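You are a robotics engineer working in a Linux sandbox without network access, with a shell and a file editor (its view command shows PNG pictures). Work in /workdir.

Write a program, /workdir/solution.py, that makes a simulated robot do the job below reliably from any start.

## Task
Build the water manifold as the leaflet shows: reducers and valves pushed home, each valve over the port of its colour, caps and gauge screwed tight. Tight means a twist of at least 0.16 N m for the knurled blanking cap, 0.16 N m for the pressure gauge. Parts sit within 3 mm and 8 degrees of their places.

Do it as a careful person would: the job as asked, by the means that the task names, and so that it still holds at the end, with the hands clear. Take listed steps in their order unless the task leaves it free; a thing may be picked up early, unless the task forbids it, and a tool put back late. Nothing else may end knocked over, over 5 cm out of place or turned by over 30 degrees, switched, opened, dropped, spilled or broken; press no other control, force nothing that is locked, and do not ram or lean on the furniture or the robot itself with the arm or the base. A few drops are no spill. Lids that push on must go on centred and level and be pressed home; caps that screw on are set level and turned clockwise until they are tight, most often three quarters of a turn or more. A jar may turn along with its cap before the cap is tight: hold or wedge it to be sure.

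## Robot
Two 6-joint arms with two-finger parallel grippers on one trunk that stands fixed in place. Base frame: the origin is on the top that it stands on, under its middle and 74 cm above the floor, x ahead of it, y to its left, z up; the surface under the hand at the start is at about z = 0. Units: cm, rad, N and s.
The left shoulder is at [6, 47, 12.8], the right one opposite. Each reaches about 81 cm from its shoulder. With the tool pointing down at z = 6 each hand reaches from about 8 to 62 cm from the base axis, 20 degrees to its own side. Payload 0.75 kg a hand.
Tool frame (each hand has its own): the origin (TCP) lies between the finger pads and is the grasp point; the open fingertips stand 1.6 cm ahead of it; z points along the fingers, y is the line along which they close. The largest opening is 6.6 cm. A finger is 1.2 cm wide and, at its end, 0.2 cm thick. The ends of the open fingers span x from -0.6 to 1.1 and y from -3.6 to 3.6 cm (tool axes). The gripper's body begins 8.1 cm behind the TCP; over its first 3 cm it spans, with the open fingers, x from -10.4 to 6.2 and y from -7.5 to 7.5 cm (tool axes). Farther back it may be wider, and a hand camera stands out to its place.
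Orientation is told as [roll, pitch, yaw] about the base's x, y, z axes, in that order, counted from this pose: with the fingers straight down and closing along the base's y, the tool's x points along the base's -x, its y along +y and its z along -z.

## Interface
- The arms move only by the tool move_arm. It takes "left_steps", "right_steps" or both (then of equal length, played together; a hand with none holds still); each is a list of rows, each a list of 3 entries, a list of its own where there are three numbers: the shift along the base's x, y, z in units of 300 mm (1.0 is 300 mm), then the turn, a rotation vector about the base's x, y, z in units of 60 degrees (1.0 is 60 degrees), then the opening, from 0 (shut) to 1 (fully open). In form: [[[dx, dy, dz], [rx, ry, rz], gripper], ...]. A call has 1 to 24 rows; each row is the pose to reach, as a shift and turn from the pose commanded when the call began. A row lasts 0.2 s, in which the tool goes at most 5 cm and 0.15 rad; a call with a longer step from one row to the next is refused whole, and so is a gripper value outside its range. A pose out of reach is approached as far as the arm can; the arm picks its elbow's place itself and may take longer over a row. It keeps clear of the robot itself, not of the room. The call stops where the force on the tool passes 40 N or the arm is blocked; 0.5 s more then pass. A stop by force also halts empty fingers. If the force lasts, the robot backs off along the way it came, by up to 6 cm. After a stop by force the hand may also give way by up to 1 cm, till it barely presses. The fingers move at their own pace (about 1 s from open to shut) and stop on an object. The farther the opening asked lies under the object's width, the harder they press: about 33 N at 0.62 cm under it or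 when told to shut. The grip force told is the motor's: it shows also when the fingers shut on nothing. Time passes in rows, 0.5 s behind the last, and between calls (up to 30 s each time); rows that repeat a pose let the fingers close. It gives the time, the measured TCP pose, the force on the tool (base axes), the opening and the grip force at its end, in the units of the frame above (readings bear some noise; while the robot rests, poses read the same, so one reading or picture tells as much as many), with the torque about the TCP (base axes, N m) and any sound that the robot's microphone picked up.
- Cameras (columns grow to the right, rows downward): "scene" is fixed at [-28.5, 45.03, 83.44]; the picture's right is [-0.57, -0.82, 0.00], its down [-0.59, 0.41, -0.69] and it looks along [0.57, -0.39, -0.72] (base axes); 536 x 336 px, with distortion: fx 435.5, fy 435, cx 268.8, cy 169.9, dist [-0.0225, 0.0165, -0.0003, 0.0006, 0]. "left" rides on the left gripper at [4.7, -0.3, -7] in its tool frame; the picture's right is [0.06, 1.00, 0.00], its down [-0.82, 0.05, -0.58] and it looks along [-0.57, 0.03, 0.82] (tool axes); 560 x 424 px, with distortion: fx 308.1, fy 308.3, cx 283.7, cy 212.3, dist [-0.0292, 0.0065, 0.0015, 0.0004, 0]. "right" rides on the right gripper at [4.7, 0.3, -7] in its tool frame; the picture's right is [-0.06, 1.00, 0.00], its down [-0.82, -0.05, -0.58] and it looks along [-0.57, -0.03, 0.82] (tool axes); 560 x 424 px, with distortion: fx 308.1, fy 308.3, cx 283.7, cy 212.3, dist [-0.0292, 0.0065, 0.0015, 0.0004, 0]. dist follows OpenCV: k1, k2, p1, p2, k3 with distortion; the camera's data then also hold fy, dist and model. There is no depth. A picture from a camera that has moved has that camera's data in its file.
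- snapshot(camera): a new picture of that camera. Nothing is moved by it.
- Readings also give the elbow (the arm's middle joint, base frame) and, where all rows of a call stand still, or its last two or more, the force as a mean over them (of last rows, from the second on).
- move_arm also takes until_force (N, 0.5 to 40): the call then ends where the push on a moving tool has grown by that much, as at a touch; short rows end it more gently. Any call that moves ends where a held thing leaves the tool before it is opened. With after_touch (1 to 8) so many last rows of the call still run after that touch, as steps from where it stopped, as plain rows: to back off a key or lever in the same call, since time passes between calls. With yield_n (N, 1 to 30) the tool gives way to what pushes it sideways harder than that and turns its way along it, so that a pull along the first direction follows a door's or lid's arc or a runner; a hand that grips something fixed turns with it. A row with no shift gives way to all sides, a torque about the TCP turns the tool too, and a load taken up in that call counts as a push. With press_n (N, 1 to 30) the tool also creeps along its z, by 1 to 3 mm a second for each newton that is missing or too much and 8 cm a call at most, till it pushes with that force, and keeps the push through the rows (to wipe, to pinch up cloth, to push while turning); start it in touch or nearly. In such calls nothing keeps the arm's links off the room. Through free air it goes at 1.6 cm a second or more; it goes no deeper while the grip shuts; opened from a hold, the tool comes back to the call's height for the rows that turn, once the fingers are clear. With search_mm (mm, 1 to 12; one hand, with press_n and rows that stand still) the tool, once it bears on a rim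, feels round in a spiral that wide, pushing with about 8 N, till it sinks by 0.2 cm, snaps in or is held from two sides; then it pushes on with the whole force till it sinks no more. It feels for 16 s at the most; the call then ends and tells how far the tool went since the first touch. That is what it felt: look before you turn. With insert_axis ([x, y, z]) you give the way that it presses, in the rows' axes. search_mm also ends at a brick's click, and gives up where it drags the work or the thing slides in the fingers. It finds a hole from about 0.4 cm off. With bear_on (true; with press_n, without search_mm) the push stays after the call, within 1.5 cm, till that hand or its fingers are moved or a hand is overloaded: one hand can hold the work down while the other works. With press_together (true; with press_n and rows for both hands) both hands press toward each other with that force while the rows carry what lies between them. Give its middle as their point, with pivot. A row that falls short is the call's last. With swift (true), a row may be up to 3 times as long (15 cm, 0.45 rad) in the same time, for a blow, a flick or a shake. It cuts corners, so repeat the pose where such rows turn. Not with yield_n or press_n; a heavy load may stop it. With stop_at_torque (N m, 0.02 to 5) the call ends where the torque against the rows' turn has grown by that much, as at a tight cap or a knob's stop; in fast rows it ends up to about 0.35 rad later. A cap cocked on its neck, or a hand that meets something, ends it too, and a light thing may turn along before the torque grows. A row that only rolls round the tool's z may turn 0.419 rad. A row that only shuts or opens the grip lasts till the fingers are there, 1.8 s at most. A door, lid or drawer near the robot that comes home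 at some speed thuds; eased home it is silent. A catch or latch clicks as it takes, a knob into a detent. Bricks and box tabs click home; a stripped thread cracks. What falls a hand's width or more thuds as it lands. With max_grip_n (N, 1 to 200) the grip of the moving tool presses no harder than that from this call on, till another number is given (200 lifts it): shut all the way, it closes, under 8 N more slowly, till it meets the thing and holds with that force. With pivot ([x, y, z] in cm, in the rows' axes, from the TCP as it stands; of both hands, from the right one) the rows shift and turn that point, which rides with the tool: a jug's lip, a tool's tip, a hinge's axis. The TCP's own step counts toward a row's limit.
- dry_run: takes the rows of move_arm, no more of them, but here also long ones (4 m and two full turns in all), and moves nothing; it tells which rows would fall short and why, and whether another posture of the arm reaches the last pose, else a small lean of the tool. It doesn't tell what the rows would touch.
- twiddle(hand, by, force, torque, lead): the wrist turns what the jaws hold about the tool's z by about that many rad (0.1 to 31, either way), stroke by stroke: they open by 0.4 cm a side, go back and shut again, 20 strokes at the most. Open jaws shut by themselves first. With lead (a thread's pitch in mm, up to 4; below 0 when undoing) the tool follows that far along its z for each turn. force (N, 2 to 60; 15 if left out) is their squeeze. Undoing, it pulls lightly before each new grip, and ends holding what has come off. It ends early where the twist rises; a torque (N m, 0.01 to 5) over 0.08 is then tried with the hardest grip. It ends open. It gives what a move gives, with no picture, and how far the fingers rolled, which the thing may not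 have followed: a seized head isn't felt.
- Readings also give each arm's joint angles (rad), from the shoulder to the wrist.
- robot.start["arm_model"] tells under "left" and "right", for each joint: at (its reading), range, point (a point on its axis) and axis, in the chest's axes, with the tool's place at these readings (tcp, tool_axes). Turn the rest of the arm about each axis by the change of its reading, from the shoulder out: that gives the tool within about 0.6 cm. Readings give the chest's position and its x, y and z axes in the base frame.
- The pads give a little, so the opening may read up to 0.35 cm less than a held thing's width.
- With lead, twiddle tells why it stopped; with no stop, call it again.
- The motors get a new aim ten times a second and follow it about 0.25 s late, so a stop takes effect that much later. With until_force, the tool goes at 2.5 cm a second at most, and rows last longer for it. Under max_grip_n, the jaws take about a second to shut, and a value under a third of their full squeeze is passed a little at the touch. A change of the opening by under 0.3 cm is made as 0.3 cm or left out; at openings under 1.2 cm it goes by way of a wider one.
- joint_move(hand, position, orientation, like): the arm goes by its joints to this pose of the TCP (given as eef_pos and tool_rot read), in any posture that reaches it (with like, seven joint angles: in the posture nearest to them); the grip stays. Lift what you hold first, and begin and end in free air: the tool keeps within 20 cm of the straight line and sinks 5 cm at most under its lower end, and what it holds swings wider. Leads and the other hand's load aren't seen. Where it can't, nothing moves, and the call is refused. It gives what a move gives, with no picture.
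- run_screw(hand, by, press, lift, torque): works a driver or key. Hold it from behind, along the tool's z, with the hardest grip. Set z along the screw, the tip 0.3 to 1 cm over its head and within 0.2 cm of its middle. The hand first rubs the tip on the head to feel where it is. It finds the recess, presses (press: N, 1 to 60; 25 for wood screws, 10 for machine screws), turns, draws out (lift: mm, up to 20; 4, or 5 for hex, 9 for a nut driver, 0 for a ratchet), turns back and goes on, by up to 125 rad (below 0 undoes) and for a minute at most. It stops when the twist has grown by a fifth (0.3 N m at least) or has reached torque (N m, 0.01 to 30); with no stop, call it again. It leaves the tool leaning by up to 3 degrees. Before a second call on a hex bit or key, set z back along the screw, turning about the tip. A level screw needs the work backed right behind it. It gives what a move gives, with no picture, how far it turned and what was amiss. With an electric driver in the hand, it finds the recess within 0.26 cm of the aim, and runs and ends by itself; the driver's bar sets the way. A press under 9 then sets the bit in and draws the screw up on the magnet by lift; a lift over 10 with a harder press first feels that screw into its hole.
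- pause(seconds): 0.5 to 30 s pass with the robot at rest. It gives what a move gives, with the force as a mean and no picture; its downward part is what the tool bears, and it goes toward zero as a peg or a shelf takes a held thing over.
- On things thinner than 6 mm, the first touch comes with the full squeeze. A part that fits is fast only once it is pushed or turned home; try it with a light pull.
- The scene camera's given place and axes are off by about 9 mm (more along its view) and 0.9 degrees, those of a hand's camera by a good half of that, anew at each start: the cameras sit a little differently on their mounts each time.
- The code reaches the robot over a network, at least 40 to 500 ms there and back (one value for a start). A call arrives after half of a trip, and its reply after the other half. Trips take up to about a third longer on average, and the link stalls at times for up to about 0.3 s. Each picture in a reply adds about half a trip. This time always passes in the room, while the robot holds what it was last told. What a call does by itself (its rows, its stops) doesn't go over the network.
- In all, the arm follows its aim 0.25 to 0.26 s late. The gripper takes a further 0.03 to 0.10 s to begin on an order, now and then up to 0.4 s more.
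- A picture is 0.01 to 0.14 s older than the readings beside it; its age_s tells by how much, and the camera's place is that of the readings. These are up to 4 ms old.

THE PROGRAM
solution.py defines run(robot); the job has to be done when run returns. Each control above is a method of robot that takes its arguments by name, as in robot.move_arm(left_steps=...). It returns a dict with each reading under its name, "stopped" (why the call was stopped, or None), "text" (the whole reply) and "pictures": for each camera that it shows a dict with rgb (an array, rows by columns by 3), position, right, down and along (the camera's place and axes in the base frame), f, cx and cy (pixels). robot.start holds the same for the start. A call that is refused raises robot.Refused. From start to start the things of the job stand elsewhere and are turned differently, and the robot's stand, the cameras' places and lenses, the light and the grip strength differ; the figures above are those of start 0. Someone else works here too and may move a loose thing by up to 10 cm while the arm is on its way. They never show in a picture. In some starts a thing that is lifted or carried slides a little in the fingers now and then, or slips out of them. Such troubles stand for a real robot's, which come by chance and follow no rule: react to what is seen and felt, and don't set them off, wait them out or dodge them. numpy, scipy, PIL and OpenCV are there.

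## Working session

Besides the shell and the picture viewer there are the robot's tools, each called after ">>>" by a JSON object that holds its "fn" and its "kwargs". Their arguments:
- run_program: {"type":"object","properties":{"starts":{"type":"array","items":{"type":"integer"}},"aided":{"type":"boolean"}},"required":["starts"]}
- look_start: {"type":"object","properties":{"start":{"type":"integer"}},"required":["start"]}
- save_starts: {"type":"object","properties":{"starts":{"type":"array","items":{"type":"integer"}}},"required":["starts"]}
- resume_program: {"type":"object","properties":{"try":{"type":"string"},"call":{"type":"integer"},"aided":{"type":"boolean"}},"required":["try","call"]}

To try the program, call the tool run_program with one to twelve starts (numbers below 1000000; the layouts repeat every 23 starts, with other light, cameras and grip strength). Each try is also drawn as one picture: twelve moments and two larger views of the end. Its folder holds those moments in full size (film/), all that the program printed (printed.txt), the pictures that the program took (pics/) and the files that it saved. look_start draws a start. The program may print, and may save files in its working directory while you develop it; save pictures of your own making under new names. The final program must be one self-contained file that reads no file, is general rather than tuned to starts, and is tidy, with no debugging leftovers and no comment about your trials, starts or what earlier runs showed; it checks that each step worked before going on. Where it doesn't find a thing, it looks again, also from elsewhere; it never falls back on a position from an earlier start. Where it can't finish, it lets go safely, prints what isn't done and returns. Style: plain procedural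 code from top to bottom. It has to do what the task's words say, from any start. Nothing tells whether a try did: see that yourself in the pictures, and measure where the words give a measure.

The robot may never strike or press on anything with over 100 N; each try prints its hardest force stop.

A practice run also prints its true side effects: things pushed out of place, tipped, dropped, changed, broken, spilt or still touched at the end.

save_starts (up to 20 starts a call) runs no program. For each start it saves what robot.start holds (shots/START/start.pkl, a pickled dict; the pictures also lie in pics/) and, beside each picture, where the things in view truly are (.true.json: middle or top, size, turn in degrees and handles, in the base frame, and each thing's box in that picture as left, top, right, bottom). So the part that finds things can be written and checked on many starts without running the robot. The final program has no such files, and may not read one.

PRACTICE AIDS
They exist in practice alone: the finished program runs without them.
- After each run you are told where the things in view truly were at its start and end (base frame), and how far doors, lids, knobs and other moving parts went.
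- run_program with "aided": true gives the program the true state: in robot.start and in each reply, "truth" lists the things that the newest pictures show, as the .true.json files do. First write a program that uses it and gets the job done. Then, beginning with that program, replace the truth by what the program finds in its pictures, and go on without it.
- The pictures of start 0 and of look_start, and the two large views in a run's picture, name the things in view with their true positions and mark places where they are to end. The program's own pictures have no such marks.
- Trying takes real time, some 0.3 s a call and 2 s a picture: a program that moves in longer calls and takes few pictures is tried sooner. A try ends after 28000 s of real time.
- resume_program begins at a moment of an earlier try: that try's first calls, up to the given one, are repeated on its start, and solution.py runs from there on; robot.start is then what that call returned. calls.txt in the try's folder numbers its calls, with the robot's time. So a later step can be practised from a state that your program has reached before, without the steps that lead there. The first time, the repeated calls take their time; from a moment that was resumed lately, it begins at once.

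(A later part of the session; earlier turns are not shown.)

```bash
cd /workdir && ls && cat src/85_mount* && cat src/90_run*
```

```text
__pycache__
g.sh
lg.sh
mk.sh
pics
runs
shots
solution.py
src
start0
tmp


# ---------------------------------------------------------------- mounting

STROKE = 5.5
SNUG, TIGHT = 0.12, 0.24  # N m as read; tight is well over the 0.16 that is asked, since friction shows in the reading
BEARING = 8.0  # N down on a cap or gauge while it is turned


def upright(job, hand, foot, wound=False):
    """The tool pose that has the held part upright with its lower end at a point.

    A valve's lever points to the labels; a wound wrist has a whole stroke before it.
    """
    name, (pos, rot) = job[hand]["holds"]["name"], job[hand]["holds"]["pose"]
    kind = kind_of(name)
    own = frame(rot[:, 2] if kind in LYING else -UP, rot[:, 0] if kind == "valve" else np.array([1.0, 0, 0]))
    tool = turn_z(job["manifold"][2] + np.pi) @ own.T
    if wound:
        tool = wound_back(hand, foot + 2 * UP, STROKE / 2)
    return foot - tool @ (pos + BOTTOM[kind] * rot[:, 2]), tool


def wound_back(hand, pos, angle):
    """The axes of an upright tool at a place, with the last joint turned back from its middle by an angle."""
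    q = inverse(hand, pos, TOOL_DOWN)
    return forward(hand, np.r_[q[:5], SIDE[hand] * angle])[1]


def top_part(job, station):
    return next((part for part in job["mounted"][::-1] if part["station"] == station), None)


def known_mouth(job, station):
    """The middle of the port, stud, reducer or valve that takes the next part at a station."""
    below = top_part(job, station)
    if below:
        return below["pose"][0] + SHAPES[kind_of(below["name"])][-1][1] * below["pose"][1][:, 2]
    return on_manifold(job["manifold"], [0, STATIONS[station], STUD_TOP if station == "stud" else RING_TOP])


def locate_mounted(view, part, kind=None):
    kind = "plugged" if part["name"] == "reducer" else kind
    return locate(view, part["name"], part["pose"], np.eye(3), [0.25, 0.25, 0.08], [0.5, 0.5, 4], kind)


def seen_mouth(job, view, station):
    """The mouth of a station as a view shows it, or None."""
    below = top_part(job, station)
    if below:
        (pos, rot), sureness = locate_mounted(view, below)
        return pos + SHAPES[kind_of(below["name"])][-1][1] * rot[:, 2] if sureness > SURE else None

    def outline(values, view):
        points, tangents, visible = manifold_outline(values, view)
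        return points + values[3] * UP, tangents, visible & (np.linalg.norm((points - mouth)[:, :2], axis=1) < 13)

    mouth, start = known_mouth(job, station), np.r_[job["manifold"], 0]
    fits = [fit_outline([view], outline, start, np.array([0.3, 0.3, 0.005, 0.15]), (4, 3, 2, 2), start + [x, y, 0, 0])
            for x in (0, 0.25, -0.25) for y in (0, 0.25, -0.25)]
    values, share, met = max(fits, key=lambda fit: fit[2])
    return on_manifold(values, [0, STATIONS[station], mouth[2] + values[3]]) if share > 0.55 and met > 30 else None


def sight_mouth(job, hand, station):
    """Look past the held part at the mouth of a station; returns where that is."""
    name, mouth = job[hand]["holds"]["name"], known_mouth(job, station)
    for aside in (3, -3, 4):
        foot = mouth + [-1, aside * SIDE[hand], 7 if name == "gauge" else 5]
        travel(job, hand, within_reach(hand, upright(job, hand, foot), mouth))
        seen = seen_mouth(job, look_at_held(job, hand), station)
        if seen is not None:
            return seen
    raise RuntimeError(f"the place for the {label(name)} isn't seen")


def enter(job, hand, station):
    """Lower the held part into or over the mouth of a station, trying round about if need be; returns that mouth.

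    A part that sits askew in the fingers, or won't go, is put down to be picked anew.
    """
    held = job[hand]["holds"]
    for aside in 0.25 * np.array([[0, 0, 0], [0, 0, 0], [1, 0, 0], [0, 1, 0], [0, -1, 0], [-1, 0, 0]]):
        mouth = sight_mouth(job, hand, station)
        if held["pose"][1][2, 2] > -np.cos(np.radians(13)):
            break
        touch, rot = upright(job, hand, mouth + aside, kind_of(held["name"]) not in LYING)
        travel(job, hand, (touch + 2.2 * UP, rot))
        settle(job, hand, touch + 0.5 * UP, rot, 0.11, 8)
        for _ in range(4):
            nudge(job, hand, easy_goal(hand, joints(job, hand), touch - 0.6 * UP, rot, 0.11))
            sunk = touch - tool_pose(job, hand)[0]
            if sunk[2] > 0.36 and np.linalg.norm(sunk[:2]) < 0.6:
                return mouth
        relax(job, hand)
        slide(job, hand, 3 * UP)
    put_down(job, hand, [])
    raise RuntimeError(f"the {label(held['name'])} doesn't go onto its place")


def work_in(job, hand, home):
    """Push the gripped reducer or valve down till it snaps, turning it to and fro so that it can't jam."""
    pos, rot = tool_pose(job, hand)[0], frame(-UP, tool_pose(job, hand)[1][:, 0])
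    for force in (13, 16, 19, 22):
        q = inverse(hand, np.r_[pos[:2], max(tool_pose(job, hand)[0][2] - 0.5, home - 0.6)], rot)
        ramp = [pushing(job, hand, q, -force * share * UP) for share in (0.4, 0.7)]
        wiggle = [pushing(job, hand, q, -force * UP, 0.1 * k) for k in (0, 1, 2, 1, 0, -1, -2, -1, 0, 1, 1, 0, 0)]
        if not strain(job, hand, ramp + wiggle + ramp[:1]) or snapped(job):
            return


def set_on(job, hand, station):
    """Set the held part onto its place; a reducer or valve is pushed in and let go, a cap or gauge stays in the hand."""
    name, in_hand = job[hand]["holds"]["name"], job[hand]["holds"]["pose"][0]
    part = dict(seated_part(job, name, station), hand=hand)
    job["heard"] = ""
    part["pose"][0][:2] = enter(job, hand, station)[:2]
    job["mounted"].append(part)
    job[hand]["holds"] = None
    if kind_of(name) in LYING:
        work_in(job, hand, part["pose"][0][2] + in_hand[2])
        withdraw(job, hand, TOP_WIDTH[kind_of(name)] + 2.1, 4)
    return part


def view_from_above(job, hand, part, aside=0):
    top = part["pose"][0] + SHAPES[kind_of(part["name"])][-1][1] * UP
    set_opening(job, hand, FULL_OPENING)
    travel(job, hand, within_reach(hand, (top + [-1.5, aside * SIDE[hand], 6], TOOL_DOWN), top))
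    return look(job, hand)


def check_in_place(job, hand, part):
    """Make sure by a look that a part stands at its station."""
    for aside in (0, 2.5, -2.5):
        pose, sureness = locate_mounted(view_from_above(job, hand, part, aside), part)
        if sureness > SURE:
            part["pose"][0][:2] = pose[0][:2]
            return
    job["mounted"].pop()
    raise RuntimeError(f"the {label(part['name'])} isn't on its place")


def snapped(job):
    """Whether the part was heard to snap home, and not to pop out again since."""
    return job["heard"].rfind("snap") > job["heard"].rfind("pop")


def push_home(job, hand, part):
    """Push a reducer by its shoulder or a valve by its rim with the fingertips, unless it has snapped home already.

    One that has crept home without a sound is known by how low the fingertips get.
    """
    check_in_place(job, hand, part)
    if snapped(job):
        return
    opening, height = (1.6, 0.3) if part["name"] == "reducer" else (1.9, 2.8)
    pos = part["pose"][0] + [0.27, 0, height + 1.6]
    travel(job, hand, (np.r_[pos[:2], known_mouth(job, part["station"])[2] + 4], TOOL_DOWN))
    set_opening(job, hand, opening + 0.8)
    settle(job, hand, pos + 1.6 * UP, TOOL_DOWN)
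    set_opening(job, hand, opening)
    for force in (24, 28, 31):
        shares = (0, 0.2, 0.4, 0.6, 0.8, 0.9, 1, 1, 1, 1, 0.5)
        if not strain(job, hand, [pushing(job, hand, inverse(hand, pos, TOOL_DOWN), -force * k * UP) for k in shares]) or snapped(job):
            break
    home = snapped(job) or abs(tool_pose(job, hand)[0][2] - pos[2]) < 0.3
    withdraw(job, hand, opening + 1.5, 6)
    check_in_place(job, hand, part)
    if not home:
        raise RuntimeError(f"the {label(part['name'])} doesn't go home")


def take_hold(job, hand, part, wound):
    """Grip a cap or gauge on its thread anew, with the wrist turned back by an angle."""
    width = TOP_WIDTH[part["name"]]
    pos = part["pose"][0] + 1.3 * UP
    relax(job, hand)
    set_opening(job, hand, width + 1.6)
    at, rot = tool_pose(job, hand)
    if np.linalg.norm(at - pos) > 2:
        travel(job, hand, (pos + 3.5 * UP, wound_back(hand, pos, wound)))
    else:
        if at[2] < pos[2] - 0.3 or np.linalg.norm((at - pos)[:2]) > 0.4:
            settle(job, hand, pos, frame(-UP, rot[:, 0]), 0.25)
        roll(job, hand, SIDE[hand] * joints(job, hand)[5] - wound, 0.4)
    settle(job, hand, pos, wound_back(hand, pos, wound))
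    if not grip(job, hand, width):
        withdraw(job, hand, width + 1.6, 4)
        check_in_place(job, hand, part)
        raise RuntimeError(f"the {hand} hand missed the {part['name']} on its thread")


def steady_twist(job, hand):
    """The mean of several readings of the twist, which is noisy."""
    readings = []
    for _ in range(5):
        send(job, hand, [row(job, hand)])
        readings.append(twist(job, hand))
    return np.mean(readings)


def upright_joints(job, hand):
    pos, rot = tool_pose(job, hand)
    return inverse(hand, pos, frame(-UP, rot[:, 0]))


def turn_till_snug(job, hand):
    """Turn the gripped cap or gauge on as far as the wrist goes; tells whether it has come up against its seat.

    The hand bears down meanwhile, as a valve that turns along with its cap would otherwise ride up on its reducer.
    """
    def bear_down(*angles):
        strain(job, hand, [pushing(job, hand, np.r_[q[:5], joints(job, hand)[5]], -BEARING * UP, angle) for angle in angles])

    q = upright_joints(job, hand)
    bear_down(0)
    for _ in range(5):
        room = STROKE / 2 + SIDE[hand] * joints(job, hand)[5]
        if room < 0.2:
            break
        if roll(job, hand, min(room, 2.75), 0.115, stop_at_torque=0.06)["stopped"]:
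            bear_down(0, 0.05, 0.1)
        if twist(job, hand) > 0.8 * SNUG and steady_twist(job, hand) > SNUG:
            return True
    return False


def tighten_gauge(job, hand, gauge):
    """Turn a snug gauge on in small steps; tells whether it has got tight."""
    take_hold(job, hand, gauge, 0.35)
    for _ in range(14):
        roll(job, hand, 0.04, 0.04)
        if twist(job, hand) > TIGHT and steady_twist(job, hand) > TIGHT + 0.04:
            withdraw(job, hand, FULL_OPENING, 4)
            check_in_place(job, hand, gauge)
            return True
    return False


def lever_yaw(view, name, pos):
    """Which way the lever of a capped valve points in a view from above, and how plainly it shows there."""
    corners = [[LEVER[j, 0], 1.06 * LEVER[k, 1], LEVER[1, 2]] for j, k in ((0, 0), (0, 1), (1, 1), (1, 0))]
    rim, tangents = joined([segment(corners[k - 1], corners[k], 8) for k in (0, 2, 3)])
    face, paint = (rim + np.mean(corners, 0)) / 2, view["masks"][PAINT[name]].astype(np.float32)
    yaws, ratings = np.radians(np.arange(360)), []
    for yaw in yaws:
        pixels, ahead, inside = (project(view, points @ turn_z(yaw).T + pos) for points in (rim, rim + 0.01 * tangents, face))
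        off, strength = find_edges(view, pixels, unit(ahead - pixels)[:, ::-1] * [1, -1], 3)
        ratings.append(sample(paint, inside).mean() * np.mean(np.minimum(strength, 1) / (1 + (off / 3) ** 2)))
    return yaws[np.argmax(ratings)], max(ratings)


def lever_error(job, hand, cap):
    """By what angle the lever of the valve under a cap has to be turned clockwise to point to the labels."""
    pos, spread = cap["pose"][0], np.full(3, 0.3)
    set_opening(job, hand, FULL_OPENING)
    for wound in (-1.3, 0.0, 1.3):
        rot = wound_back(hand, pos, wound) @ turn_y(np.radians(15))
        travel(job, hand, within_reach(hand, (pos + 16 * UP - rot @ job[hand]["seat"][:3], rot), pos))
        view = look(job, hand)
        edges = edge_scorer(view, "cap", (pos, np.eye(3)), 1.5)
        shift, share, _ = fit_outline([view], lambda values, view: part_outline("cap", pos + values, np.eye(3), view), np.zeros(3),
                                      spread, (3, 2, 2), best_guess(lambda tries: edges(tries, 0 * tries), spread, 600))
        yaw, plainness = lever_yaw(view, cap["station"], pos + shift - (SEATED["cap"] - SEATED["valve"]) * UP)
        if share > SURE and plainness > 0.3:
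            return (yaw - job["manifold"][2]) % (2 * np.pi) - np.pi
    raise RuntimeError(f"the capped {label(cap['station'])} isn't seen")


def wring(job, hand, q, stages):
    """Take a hand that grips a cap at these joint angles through stages of (push down, push aside, turn)."""
    across = unit(np.cross(UP, forward(hand, q)[0] - shoulder(hand)))
    rows = [np.linspace(a, b, int(np.max(abs(np.subtract(b, a)) / [6, 4, 0.07])) + 2)[1:] for a, b in zip(stages, stages[1:])]
    strain(job, hand, [pushing(job, hand, q, aside * across - down * UP, angle) for down, aside, angle in np.concatenate(rows)])


def wedge_and_twist(job, hand, cap):
    """Turn a snug cap on while a push from the side wedges its valve on the reducer; tells whether the twist got tight."""
    take_hold(job, hand, cap, 0.6)
    q, stages, reached = upright_joints(job, hand), [(0, 0, 0), (BEARING, 0, 0), (BEARING, 0, 0.2)], 0.0
    for aside, angle in ((15, 0.8), (19, 1.05), (23, 1.3)):
        wring(job, hand, q, stages + [(BEARING, aside, stages[-1][2]), (BEARING, aside, angle)])
        stages, reached = [(BEARING, aside, angle)], max(reached, steady_twist(job, hand))
        if not SNUG < reached < TIGHT:
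            break
    wring(job, hand, q, stages + [(BEARING, 0, angle)])
    withdraw(job, hand, TOP_WIDTH["cap"] + 1.6, 4)
    return reached > TIGHT - 0.03


def turn_valve(job, hand, cap, angle):
    """Turn a valve clockwise by its tight cap."""
    take_hold(job, hand, cap, angle / 2)
    beyond = (BEARING, 0, angle + 0.03 * np.sign(angle))
    wring(job, hand, upright_joints(job, hand), [(0, 0, 0), (BEARING, 0, 0), beyond, beyond, (BEARING, 0, angle)])
    withdraw(job, hand, TOP_WIDTH["cap"] + 1.6, 4)


def tighten_cap(job, hand, cap):
    """Tighten a snug cap, and turn the valve's lever back to the labels; tells whether both have worked.

    The valve turns along with its cap: a lever that is dragged shows that the cap is on its seat,
    and one that follows it back that it holds.
    """
    if not wedge_and_twist(job, hand, cap):
        return False
    error = lever_error(job, hand, cap)
    if -10 < np.degrees(error) < 25:
        return False
    for _ in range(4):
        turn_valve(job, hand, cap, error)
        before, error = error, lever_error(job, hand, cap)
        if abs(error) < np.radians(4):
            return True
        if abs(error) > 0.6 * abs(before) + np.radians(3):
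            break
    return False


def screw_tight(job, hand, part):
    """Run a cap or gauge down its thread, stroke by stroke, and tighten it."""
    name = part["name"]
    tighten = tighten_cap if name == "cap" else tighten_gauge
    for stroke in range(10):
        if job[hand]["opening"] > 0:
            take_hold(job, hand, part, STROKE / 2)
        if (turn_till_snug(job, hand) or stroke > 5) and tighten(job, hand, part):
            return
        if job[hand]["opening"] == 0:
            relax(job, hand)
            set_opening(job, hand, TOP_WIDTH[name] + 1.6)
    raise RuntimeError(f"the {name} doesn't get tight")


# ---------------------------------------------------------------- the job


def new_job(robot):
    unseen_bench = box([24.5, 0, 0], [12.5, 33, 8])
    job = dict(robot=robot, reply=robot.start, heard="", manifold=None, parts=[], mounted=[], done=[], refuted=[], rounds=0,
               scenery=STAND + [UNSEEN_LEAFLET, unseen_bench])
    for hand in SIDE:
        job[hand] = dict(offset=np.zeros(6), mount=np.zeros(6), gain=np.ones(3), holds=None, opening=FULL_OPENING, missed=[])
    return job


def mount(job, name, station):
    """Do one step of the leaflet, or what is left of it."""
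    part = top_part(job, station)
    if part is None or part["name"] != name:
        part = set_on(job, fetch(job, name, station), station)
    if kind_of(name) in LYING:
        push_home(job, part["hand"], part)
    else:
        screw_tight(job, part["hand"], part)
    job["done"].append((name, station))


def back_off(job):
    """After a mishap: take the hands off the work, and forget a part that is no longer held."""
    for hand in SIDE:
        relax(job, hand)
        if job[hand]["holds"] and job["reply"][hand + "_grip_width"] < 0.8:
            job[hand]["holds"] = None
        if not job[hand]["holds"] and job[hand]["opening"] == 0:
            set_opening(job, hand, job["reply"][hand + "_grip_width"] + 1.6)
        if clearance(surroundings(job), present_balls(job, hand, joints(job, hand))) < 2:
            slide(job, hand, -5 * tool_pose(job, hand)[1][:, 2], 1.5)


def persist(job, step, *arguments):
    """Carry out a step, and take it up again after each mishap, a few times over."""
    for attempt in range(6):
        try:
            if attempt:
                back_off(job)
                if not any(job[hand]["holds"] for hand in SIDE) and job["manifold"] is not None:
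                    look_round(job)
            return step(job, *arguments)
        except (RuntimeError, job["robot"].Refused) as mishap:
            print("mishap:", mishap)
    raise RuntimeError("too many mishaps in one step")


def let_go(job):
    """Put down what is still held, and take both hands away."""
    for hand in SIDE:
        if job[hand]["holds"]:
            put_down(job, hand, [])
    for hand in SIDE:
        park(job, hand)


def run(robot):
    job = new_job(robot)
    try:
        persist(job, first_survey)
        persist(job, clear_the_way)
        for name, station in STEPS:
            persist(job, mount, name, station)
    except RuntimeError as trouble:
        print("giving up:", trouble)
    try:
        back_off(job)
        persist(job, let_go)
    except (RuntimeError, robot.Refused) as trouble:
        print("the hands aren't clear:", trouble)
    undone = [f"{label(name)} ({station})" for name, station in STEPS if (name, station) not in job["done"]]
    print("not done: " + ", ".join(undone) if undone else "the manifold is built")
```

```bash
cd /workdir && cat g.sh lg.sh mk.sh && cat tmp/dev.py tmp/x.py tmp/e.py tmp/e3.py
```

```text
#!/bin/bash
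# g.sh RUNGLOB PATTERN: compact grep of logs
for d in /workdir/runs/$1; do echo "== ${d##*/}"; grep -h -E "$2" $d/out.txt | sed -E 's/ +/ /g; s/\[ /[/g; s/ \]/]/g; s/the commanded pose is.*one//; s/\(the readings[^)]*\)//' | sed -E "${3:-s/^//}" | cut -c1-${W:-200}; done
#!/bin/bash
# lg.sh RUN FROMCALL [TOCALL]: the newest stretch of a run's log
awk -v a=${2:-0} -v b=${3:-99999} '$1 ~ /^[0-9]+$/ {c=$1; if (c<last) n=0; last=c} c>=a && c<=b {L[n++]=$0} END{for(i=0;i<n;i++) print L[i]}' /workdir/runs/$1/out.txt | sed -E 's/ +/ /g; s/\[ /[/g; s/ \]/]/g; s/the commanded pose is.*one//' | cut -c1-${W:-210}
#!/bin/bash
# ./mk.sh [extra files]: build solution.py from src plus extras
cd /workdir; cat src/*.py "$@" > solution.py; python -m py_compile solution.py && wc -l solution.py


# ======== development wrappers (not part of the program)
import time, pickle, traceback, inspect as _insp, os
np.set_printoptions(suppress=True,linewidth=220,precision=2)
T0=time.time(); OUT=open('out.txt','a'); DEPTH=[0]; JOB=[None]; CALLS=[0]; TRUTH=[[]]; PICS=[0]
def log(*a):
    j=JOB[0]; print('%4d %6.1f'%(CALLS[0],j['reply']['clock'] if j else 0),'  '*DEPTH[0]+' '.join(str(x) for x in a),file=OUT,flush=True)
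def brief(x):
    if isinstance(x,dict):
        if 'robot' in x: return ''
        if 'rgb' in x: return 'view'
        if 'name' in x and 'pose' in x: return x['name']+str(np.round(x['pose'][0],1))
        if 'clock' in x: return 'STOP:'+x['stopped'][:90] if x['stopped'] else 'ok'
        return '{}'
    if isinstance(x,np.ndarray): return str(np.round(x,2)) if x.size<7 else ''
    if isinstance(x,list) and x and isinstance(x[0],np.ndarray): return '%drows'%len(x)
    if isinstance(x,(tuple,list)): return '('+','.join(brief(v) for v in x[:4])+')'
    if isinstance(x,(float,np.floating)): return '%.3f'%x
    return str(x)[:20] if not callable(x) else ''
def state(hand):
    j=JOB[0]; r=j['reply']; p,R=tool_pose(j,hand)
    return 'tcp %s z %s q5 %.2f F %s tw %.2f w %.2f %s'%(p,R[:2,2].round(3),joints(j,hand)[5],np.round(r[hand+'_contact_force']).astype(int),twist(j,hand),r[hand+'_grip_width'],r.get('heard') or '')
def wrap(name,enter=False,st=False):
    f=globals()[name]
    def g(*a,**k):
        head=name+' '+' '.join(filter(None,[brief(x) for x in a]+['%s=%s'%(n,brief(v)) for n,v in k.items()]))
        c0=CALLS[0]
        if enter: log('>',head); DEPTH[0]+=1
        try: r=f(*a,**k)
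        except Exception as e:
            log('!!',name,repr(e)[:200]); raise
        finally:
            if enter: DEPTH[0]-=1
        if not enter: log(head,'->',brief(r),'[%d]'%(CALLS[0]-c0),state(a[1]) if st else '')
        elif r is not None: log('<',name,brief(r))
        return r
    globals()[name]=g
class Spy:
    def __init__(s,robot): s.r=robot; s.start=robot.start; s.Refused=robot.Refused
    def __getattr__(s,n):
        f=getattr(s.r,n)
        def g(**k):
            r=f(**k); CALLS[0]+=1
            if r.get('clock',0)>3300: raise TimeoutError('dev abort')
            if n=='snapshot': PICS[0]+=1; TRUTH[0]=r.get('truth',[])
            if r.get('stopped') or r.get('heard'): log('   reply:',r.get('stopped'),r.get('heard'))
            return r
        return g
_look=look; VIEWS=[]
def look(job,hand):
    v=_look(job,hand); os.makedirs('views',exist_ok=True); tag='%04d'%CALLS[0]; v['tag']=tag
    keep={k:x for k,x in v.items() if k not in('rgb','masks','fingers')}; keep['rgb']=cv2.imencode('.png',np.clip(v['rgb'][:,:,::-1],0,255).astype(np.uint8))[1]; keep['truth']=TRUTH[0]; keep['fits']=[]
    v['keep']=keep; pickle.dump(keep,open('views/'+tag+'.pkl','wb'))
    return v
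_locate=locate
def locate(view,name,pose,axes,shift,tilt,kind=None):
    r=_locate(view,name,pose,axes,shift,tilt,kind); p=r[0]; floor=-9
    if 'keep' in view:
        view['keep']['fits'].append(dict(args=(name,pose,axes,shift,tilt,kind,floor),result=r,fingers=cv2.imencode('.png',view['fingers'])[1])); pickle.dump(view['keep'],open('views/'+view['tag']+'.pkl','wb'))
    T=sorted([t for t in TRUTH[0] if label(name) in t['name']],key=lambda t:np.linalg.norm(np.array(t['centre'])-p[0]))[:1]
    c=p[0]+(.63*p[1][:,0] if name in COLOURS else 0)
    log('locate',name,kind or '','sure %.2f'%r[1],'at',p[0],'moved',(p[0]-pose[0])@axes,np.degrees(turn_vector(p[1]@pose[1].T)@axes).round(1),'tilt %.1f yaw %.1f'%(np.degrees(np.arccos(p[1][2,2])),np.degrees(np.arctan2(p[1][1,0],p[1][0,0]))),*['| err %s tilt %s yaw %s'%(c-t['centre'],t['tilt'],t['yaw']) for t in T])
    return r
_nudge=nudge
def nudge(job,hand,goal):
    _nudge(job,hand,goal)
    if _insp.stack()[1].function!='settle': log('nudge',forward(hand,goal)[0],state(hand))
_seen=seen_mouth
def seen_mouth(job,view,station):
    r=_seen(job,view,station); log('mouth',station,r,None if r is None else r-known_mouth(job,station)); return r
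def checkpoint(job):
    os.makedirs('ck',exist_ok=True); pickle.dump({k:v for k,v in job.items() if k not in('robot','reply')},open('ck/%04d.pkl'%CALLS[0],'wb'))
for n in 'first_survey search look_round clear_the_way pick drag put_down hand_over fetch enter set_on push_home screw_tight take_hold check_in_place tighten_cap tighten_gauge turn_valve wedge_and_twist work_in lever_error back_off let_go withdraw mount'.split(): wrap(n,True)
for n in 'settle roll grip steady_twist strain'.split(): wrap(n,False,True)
for n in 'calibrate choose_grasp free_place plan_hand_over lever_yaw'.split(): wrap(n)
def ckwrap(name):
    f=globals()[name]
    def g(job,*a,**k): checkpoint(job); return f(job,*a,**k)
    globals()[name]=g
for n in 'mount set_on screw_tight tighten_cap hand_over clear_the_way back_off put_down'.split(): ckwrap(n)
_stock=take_stock
def take_stock(job,views):
    _stock(job,views); log('stock',job['manifold'],len(views),' '.join('%s(%.0f,%.0f)%.2f'%(p['name'][:3],*p['pose'][0][:2],p['score']) for p in job['parts']))
    for h in SIDE: log('  ',h,np.degrees(job[h]['offset']),job[h]['mount'][:3],np.degrees(job[h]['mount'][3:]))
_new=new_job
def new_job(robot):
    JOB[0]=_new(robot); return JOB[0]
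def resumed(robot,path):
    job=JOB[0]=dict(pickle.load(open(path,'rb')),robot=Spy(robot),reply=robot.start); CALLS[0]=int(os.path.basename(path)[:4]); return job
_run=run
def run(robot):
    try: _run(Spy(robot))
    except Exception: log(traceback.format_exc()); print(traceback.format_exc()[-300:])
    log('end real %d pics %d'%(time.time()-T0,PICS[0]))
def tr(job,h,name,tag=''):
    s=job['robot'].snapshot(camera=h); p=tool_pose(job,h)[0]
    T=sorted([t for t in s.get('truth',[]) if name in t['name']],key=lambda t:np.linalg.norm(np.array(t['centre'])-p))
    log(tag,state(h),'truth',[(t['centre'],t['yaw'],t['tilt']) for t in T[:1]]); return T[0] if T else None
def cv(job,h,col,tag=''):
    s=job['robot'].snapshot(camera=h); p=tool_pose(job,h)[0]
    c,v=[min([t for t in s.get('truth',[]) if n in t['name']],key=lambda t:np.linalg.norm(np.array(t['centre'])-p),default=None) for n in('blanking',col+' valve')]
    log(tag,state(h),*(['cap',c['centre'],'valve',v['centre'],v['yaw'],'tilt',v['tilt'],'rel',(c['yaw']-v['yaw']+180)%360-180] if c and v else []))
def truth_of(name,near):
    return min([t for t in TRUTH[0] if name in t['name']],key=lambda t:np.linalg.norm(np.array(t['centre'])-near),default=None)
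_le=lever_error
def lever_error(job,h,cap):
    r=_le(job,h,cap); c,v=truth_of('blanking',cap['pose'][0]),truth_of(cap['station']+' valve',cap['pose'][0])
    if c and v: log('LEVER',cap['station'],h,'seen %.0f true %.0f'%(np.degrees(r),(v['yaw']+270)%360-180),'z',v['centre'][2],c['centre'][2],'tilt',v['tilt'],'rel',(c['yaw']-v['yaw']+180)%360-180)
    return r
_tc=tighten_cap
def tighten_cap(job,h,part):
    job['robot'].snapshot(camera=h); c,v=truth_of('blanking',part['pose'][0]),truth_of(part['station']+' valve',part['pose'][0])
    if c and v: log('LEVER',part['station'],h,'snug true %.0f'%((v['yaw']+270)%360-180),'z',v['centre'][2],c['centre'][2],'tilt',v['tilt'],'rel',(c['yaw']-v['yaw']+180)%360-180)
    return _tc(job,h,part)
_strain=strain
def strain(job,h,aims):
    r=_strain(job,h,aims); fn=[f.function for f in _insp.stack()[1:4]]
    if 'work_in' in fn or 'push_home' in fn:
        part=job['mounted'][-1]; job['robot'].snapshot(camera=h); t=truth_of(label(part['name']),part['pose'][0])
        log('PUSH','work' if 'work_in' in fn else 'tips',part['name'],part['station'],h,r,state(h),'|',t and (t['centre'][2],t['tilt'],t['yaw']))
    return r
# provoke the put-down-and-pick-anew path once a run
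_enter=enter; ONCE=[]
def enter(job,hand,station):
    name=job[hand]['holds']['name']; k=int(abs(job['robot'].start['left_eef_pos'][0])*100)%3
    if not ONCE and (name,station)==[('reducer','green'),('green','green'),('yellow','yellow')][k]:
        ONCE.append(1); sight_mouth(job,hand,station); put_down(job,hand,[]); log('TOPPLED',name,job['parts'][-1]['pose'][0],job['parts'][-1]['pose'][1][:,2]); raise RuntimeError('practice put-down')
    return _enter(job,hand,station)
_ws=steady_twist
def steady_twist(job,hand):
    r=_ws(job,hand)
    if _insp.stack()[1].function=='wedge_and_twist':
        job['robot'].snapshot(camera=hand); p=tool_pose(job,hand)[0]; c=truth_of('blanking',p); v=truth_of('valve',p)
        log('PEAK %.3f'%r,hand,np.round(job['reply'][hand+'_contact_force']),*([v['yaw'],'rel',(c['yaw']-v['yaw']+180)%360-180] if c and v else []))
    return r
```

```bash
cd /workdir && ./g.sh '042_start32' 'PEAK|LEVER|!!' | head -80; ./g.sh '042_start40' 'PEAK|LEVER|!!' | head -70
```

```text
== 042_start32
 77 192.0 !! settle RuntimeError('the right arm was stopped: stopped in row 5 (right hand): the held thing left the tool; ')
 77 192.0 !! pick RuntimeError('the right arm was stopped: stopped in row 5 (right hand): the held thing left the tool; ')
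 77 192.0 !! fetch RuntimeError('the right arm was stopped: stopped in row 5 (right hand): the held thing left the tool; ')
 77 192.0 !! mount RuntimeError('the right arm was stopped: stopped in row 5 (right hand): the held thing left the tool; ')
 123 270.7 !! settle RuntimeError('the right arm was stopped: stopped in row 5 (right hand): the held thing left the tool; ')
 123 270.7 !! pick RuntimeError('the right arm was stopped: stopped in row 5 (right hand): the held thing left the tool; ')
 123 270.7 !! fetch RuntimeError('the right arm was stopped: stopped in row 5 (right hand): the held thing left the tool; ')
 123 270.7 !! mount RuntimeError('the right arm was stopped: stopped in row 5 (right hand): the held thing left the tool; ')
 258 510.3 !! enter RuntimeError("the gauge doesn't go onto its place")
 258 510.3 !! set_on RuntimeError("the gauge doesn't go onto its place")
 258 510.3 !! mount RuntimeError("the gauge doesn't go onto its place")
 563 1005.1 !! set_on RuntimeError('practice put-down')
 563 1005.1 !! mount RuntimeError('practice put-down')
 913 1619.4 !! settle RuntimeError('the right arm was stopped: stopped in row 5 (right hand): the held thing left the tool; ')
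 913 1619.4 !! pick RuntimeError('the right arm was stopped: stopped in row 5 (right hand): the held thing left the tool; ')
 913 1619.4 !! fetch RuntimeError('the right arm was stopped: stopped in row 5 (right hand): the held thing left the tool; ')
 913 1619.4 !! mount RuntimeError('the right arm was stopped: stopped in row 5 (right hand): the held thing left the tool; ')
1084 1941.8 LEVER blue left snug true -12 z 13.3 15.7 tilt 1 rel -63.0
1100 1958.7 PEAK 0.247 left [-14. -8. 7.] -119.0 rel -82.0
1107 1967.9 LEVER blue left seen -29 true -31 z 13.2 15.6 tilt 1 rel -82.0
1124 1992.6 LEVER blue left seen -0 true -2 z 13.2 15.6 tilt 1 rel -82.0
1135 2010.1 !! settle RuntimeError('the left arm was stopped: stopped in row 5 (left hand): the held thing left the tool; ')
1135 2010.1 !! pick RuntimeError('the left arm was stopped: stopped in row 5 (left hand): the held thing left the tool; ')
1135 2010.1 !! fetch RuntimeError('the left arm was stopped: stopped in row 5 (left hand): the held thing left the tool; ')
1135 2010.1 !! mount RuntimeError('the left arm was stopped: stopped in row 5 (left hand): the held thing left the tool; ')
1236 2200.0 LEVER green left snug true -14 z 13.2 15.6 tilt 1 rel 99.0
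1247 2212.2 PEAK 0.052 left [-16. -2. 8.] -130.0 rel 81.0
1266 2236.3 LEVER green left snug true -48 z 13.2 15.6 tilt 1 rel 81.0
1278 2250.3 PEAK 0.073 left [-15. -5. 4.] -179.0 rel 82.0
1297 2274.4 LEVER green left snug true -96 z 13.2 15.6 tilt 0 rel 82.0
1312 2291.9 PEAK 0.104 left [-10. -13. 16.] 136.0 rel 82.0
1332 2317.3 LEVER green left snug true -141 z 13.2 15.6 tilt 1 rel 81.0
1346 2333.4 PEAK 0.177 left [-17. -1. 5.] 98.0 rel 81.0
1353 2339.1 PEAK -0.163 left [4. -10. 5.] 94.0 rel 82.0
1360 2345.7 PEAK -0.053 left [5. -9. 6.] 87.0 rel 82.0
1383 2376.5 LEVER green left snug true 159 z 13.2 15.6 tilt 1 rel 82.0
1395 2390.6 PEAK 0.115 left [-16. -3. 5.] 28.0 rel 81.0
1415 2415.6 LEVER green left snug true 111 z 13.2 15.6 tilt 1 rel 82.0
1428 2430.9 PEAK 0.091 left [-12. -7. 5.] -19.0 rel 82.0
1447 2454.8 LEVER green left snug true 64 z 13.2 15.6 tilt 1 rel 82.0
1460 2469.7 PEAK 0.098 left [-15. -4. 7.] -64.0 rel 81.0
1464 2474.9 !! screw_tight RuntimeError("the cap doesn't get tight")
1464 2474.9 !! mount RuntimeError("the cap doesn't get tight")
1514 2552.6 LEVER green left snug true 19 z 13.2 15.6 tilt 0 rel 81.0
1526 2566.6 PEAK 0.125 left [-16. -2. 6.] -108.0 rel 81.0
1533 2572.3 PEAK -0.142 left [1. 0. 0.] -111.0 rel 81.0
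1540 2578.8 PEAK -0.052 left [0. -0. -1.] -119.0 rel 81.0
1564 2610.3 LEVER green left snug true -52 z 13.2 15.6 tilt 1 rel 82.0
1578 2626.6 PEAK 0.081 left [-15. -5. 10.] -179.0 rel 82.0
1596 2649.8 LEVER green left snug true -96 z 13.2 15.6 tilt 1 rel 81.0
1609 2665.1 PEAK 0.079 left [-15. -7. 8.] 138.0 rel 82.0
1632 2693.3 LEVER green left snug true -139 z 13.2 15.6 tilt 1 rel 81.0
1644 2707.4 PEAK 0.110 left [-16. -1. 4.] 93.0 rel 82.0
1664 2732.4 LEVER green left snug true 175 z 13.2 15.6 tilt 1 rel 81.0
1677 2747.2 PEAK 0.108 left [-16. -2. 5.] 49.0 rel 81.0
1697 2771.9 LEVER green left snug true 132 z 13.2 15.6 tilt 0 rel 81.0
1711 2788.4 PEAK 0.144 left [-16. -3. 12.] 6.0 rel 81.0
1718 2794.4 PEAK -0.003 left [-1. -0. -0.] -9.0 rel 81.0
1725 2800.9 PEAK 0.004 left [0. -1. -0.] -10.0 rel 82.0
1747 2830.3 LEVER green left snug true 61 z 13.2 15.6 tilt 1 rel 81.0
1760 2845.4 PEAK 0.149 left [-12. -8. 4.] -60.0 rel 81.0
1767 2851.2 PEAK -0.164 left [-0. -0. -0.] -63.0 rel 82.0
1774 2857.8 PEAK -0.051 left [0. -0. 1.] -73.0 rel 81.0
1794 2885.4 LEVER green left snug true -5 z 13.2 15.6 tilt 0 rel 81.0
1806 2899.2 PEAK 0.126 left [-16. -4. 6.] -129.0 rel 81.0
1813 2905.1 PEAK 0.002 left [0. 0. -0.] -136.0 rel 81.0
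1820 2911.9 PEAK 0.017 left [-0. -0. -0.] -137.0 rel 82.0
1844 2943.8 LEVER green left snug true -64 z 13.2 15.6 tilt 0 rel 81.0
1858 2959.7 PEAK 0.102 left [-15. -3. 7.] 164.0 rel 82.0
1877 2983.8 LEVER green left snug true -113 z 13.2 15.6 tilt 0 rel 81.0
1890 2998.9 PEAK 0.187 left [-14. -7. 9.] 120.0 rel 82.0
1897 3004.6 PEAK -0.152 left [4. -9. 5.] 116.0 rel 81.0
1904 3011.2 PEAK -0.101 left [0. 1. 0.] 108.0 rel 81.0
1908 3018.4 !! screw_tight RuntimeError("the cap doesn't get tight")
1908 3018.4 !! mount RuntimeError("the cap doesn't get tight")
1959 3098.3 LEVER green left snug true 175 z 13.2 15.6 tilt 1 rel 82.0
1971 3112.3 PEAK 0.141 left [-14. -8. 6.] 51.0 rel 81.0
1978 3118.4 PEAK 0.250 left [-1. 1. 0.] 44.0 rel 81.0
1985 3128.4 LEVER green left seen 132 true 134 z 13.2 15.6 tilt 2 rel 81.0
== 042_start40
 620 1132.8 !! enter RuntimeError("the blue valve doesn't go onto its place")
 620 1132.8 !! set_on RuntimeError("the blue valve doesn't go onto its place")
 620 1132.8 !! mount RuntimeError("the blue valve doesn't go onto its place")
 808 1490.5 !! set_on RuntimeError('practice put-down')
 808 1490.5 !! mount RuntimeError('practice put-down')
1039 1922.1 LEVER blue left snug true -9 z 13.2 15.6 tilt 0 rel -175.0
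1051 1936.7 PEAK 0.248 left [-15. -6. 4.] -127.0 rel 172.0
1058 1946.2 LEVER blue left seen -40 true -40 z 13.2 15.6 tilt 1 rel 172.0
1071 1967.9 LEVER blue left seen -2 true -1 z 13.2 15.6 tilt 1 rel 172.0
1138 2098.7 LEVER green left snug true -5 z 13.2 15.6 tilt 2 rel -178.0
1149 2111.0 PEAK 0.183 left [-16. -3. 9.] -121.0 rel 164.0
1156 2117.2 PEAK 0.301 left [-19. -14. 16.] -126.0 rel 164.0
1163 2126.7 LEVER green left seen -34 true -37 z 13.2 15.6 tilt 2 rel 164.0
1177 2149.1 LEVER green left seen -6 true -5 z 13.2 15.6 tilt 0 rel 163.0
1190 2169.2 LEVER green left seen 0 true 0 z 13.2 15.6 tilt 0 rel 164.0
1258 2301.9 LEVER yellow left snug true -8 z 13.2 15.6 tilt 1 rel 161.0
1269 2314.7 PEAK 0.206 left [-15. -6. 13.] -131.0 rel 152.0
1276 2321.0 PEAK -0.115 left [-3. 6. -0.] -131.0 rel 148.0
1283 2328.0 PEAK -0.053 left [-2. 4. 0.] -138.0 rel 148.0
1304 2357.2 LEVER yellow left snug true -67 z 13.2 15.6 tilt 1 rel 148.0
1317 2372.6 PEAK 0.184 left [-16. -4. 12.] 163.0 rel 145.0
1324 2378.7 PEAK 0.097 left [-16. -12. 14.] 148.0 rel 145.0
1331 2384.0 PEAK -0.037 left [-2. 6. -5.] 147.0 rel 145.0
1357 2425.1 LEVER yellow left snug true 62 z 13.2 15.6 tilt 2 rel 145.0
1369 2438.8 PEAK 0.247 left [-15. -7. 10.] -62.0 rel 145.0
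1376 2448.2 LEVER yellow left seen 26 true 26 z 13.2 15.6 tilt 1 rel 145.0
1388 2469.1 LEVER yellow left seen 0 true 0 z 13.2 15.6 tilt 1 rel 145.0
1465 2623.7 LEVER red right snug true -63 z 13.2 15.6 tilt 1 rel 179.0
1478 2638.9 PEAK 0.133 right [12. -13. 7.] 171.0 rel 172.0
1485 2644.9 PEAK -0.027 right [-1. -2. 0.] 167.0 rel 166.0
1492 2651.9 PEAK -0.026 right [-1. -3. 1.] 166.0 rel 167.0
1511 2679.6 LEVER red right snug true -121 z 13.2 15.6 tilt 1 rel 166.0
1523 2694.4 PEAK 0.151 right [13. -8. 9.] 109.0 rel 167.0
1530 2700.3 PEAK -0.099 right [0. -0. 1.] 110.0 rel 167.0
1537 2707.2 PEAK -0.052 right [-1. -4. 0.] 102.0 rel 167.0
1559 2738.4 LEVER red right snug true 171 z 13.2 15.6 tilt 1 rel 167.0
1573 2755.9 PEAK 0.134 right [18. 2. 10.] 54.0 rel 165.0
1580 2761.7 PEAK -0.138 right [-2. -4. -0.] 52.0 rel 165.0
1587 2768.6 PEAK -0.064 right [-2. -4. 0.] 43.0 rel 165.0
1607 2797.1 LEVER red right snug true 110 z 13.2 15.6 tilt 1 rel 165.0
1625 2818.6 PEAK 0.199 right [17. 0. 13.] -13.0 rel 165.0
1632 2825.3 PEAK -0.047 right [-2. -4. 0.] -24.0 rel 165.0
1639 2832.2 PEAK -0.005 right [-0. -4. -0.] -25.0 rel 165.0
1660 2862.8 LEVER red right snug true 44 z 13.2 15.6 tilt 0 rel 165.0
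1673 2878.2 PEAK 0.090 right [15. -6. 11.] -86.0 rel 164.0
1692 2904.1 LEVER red right snug true -3 z 13.2 15.6 tilt 0 rel 164.0
1704 2918.4 PEAK 0.105 right [14. -8. 9.] -129.0 rel 165.0
1724 2945.2 LEVER red right snug true -49 z 13.2 15.6 tilt 1 rel 165.0
1736 2960.4 PEAK 0.079 right [13. -8. 11.] -179.0 rel 165.0
1740 2966.7 !! screw_tight RuntimeError("the cap doesn't get tight")
1740 2966.7 !! mount RuntimeError("the cap doesn't get tight")
1796 3055.3 LEVER red right snug true -96 z 13.2 15.6 tilt 1 rel 165.0
1809 3070.9 PEAK 0.136 right [16. -1. 10.] 141.0 rel 165.0
1816 3077.4 PEAK -0.049 right [-2. -5. -0.] 134.0 rel 165.0
1823 3084.3 PEAK -0.022 right [-1. -4. -1.] 132.0 rel 165.0
1842 3112.1 LEVER red right snug true -160 z 13.2 15.6 tilt 1 rel 165.0
1853 3125.9 PEAK 0.038 right [12. -14. 5.] 71.0 rel 165.0
1875 3154.4 LEVER red right snug true 153 z 13.2 15.6 tilt 1 rel 165.0
1887 3169.6 PEAK 0.133 right [12. -8. 8.] 31.0 rel 165.0
1894 3175.3 PEAK -0.128 right [-1. -6. 0.] 28.0 rel 165.0
1901 3182.0 PEAK -0.078 right [-2. -4. -0.] 19.0 rel 165.0
1921 3210.4 LEVER red right snug true 86 z 13.2 15.6 tilt 0 rel 165.0
1938 3231.2 PEAK 0.119 right [17. 2. 13.] -39.0 rel 165.0
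1960 3258.7 LEVER red right snug true 44 z 13.2 15.6 tilt 1 rel 164.0
1971 3272.9 PEAK 0.118 right [13. -11. 5.] -82.0 rel 165.0
1991 3299.3 !! steady_twist TimeoutError('dev abort')
1991 3299.3 !! screw_tight TimeoutError('dev abort')
1991 3299.3 !! mount TimeoutError('dev abort')
```

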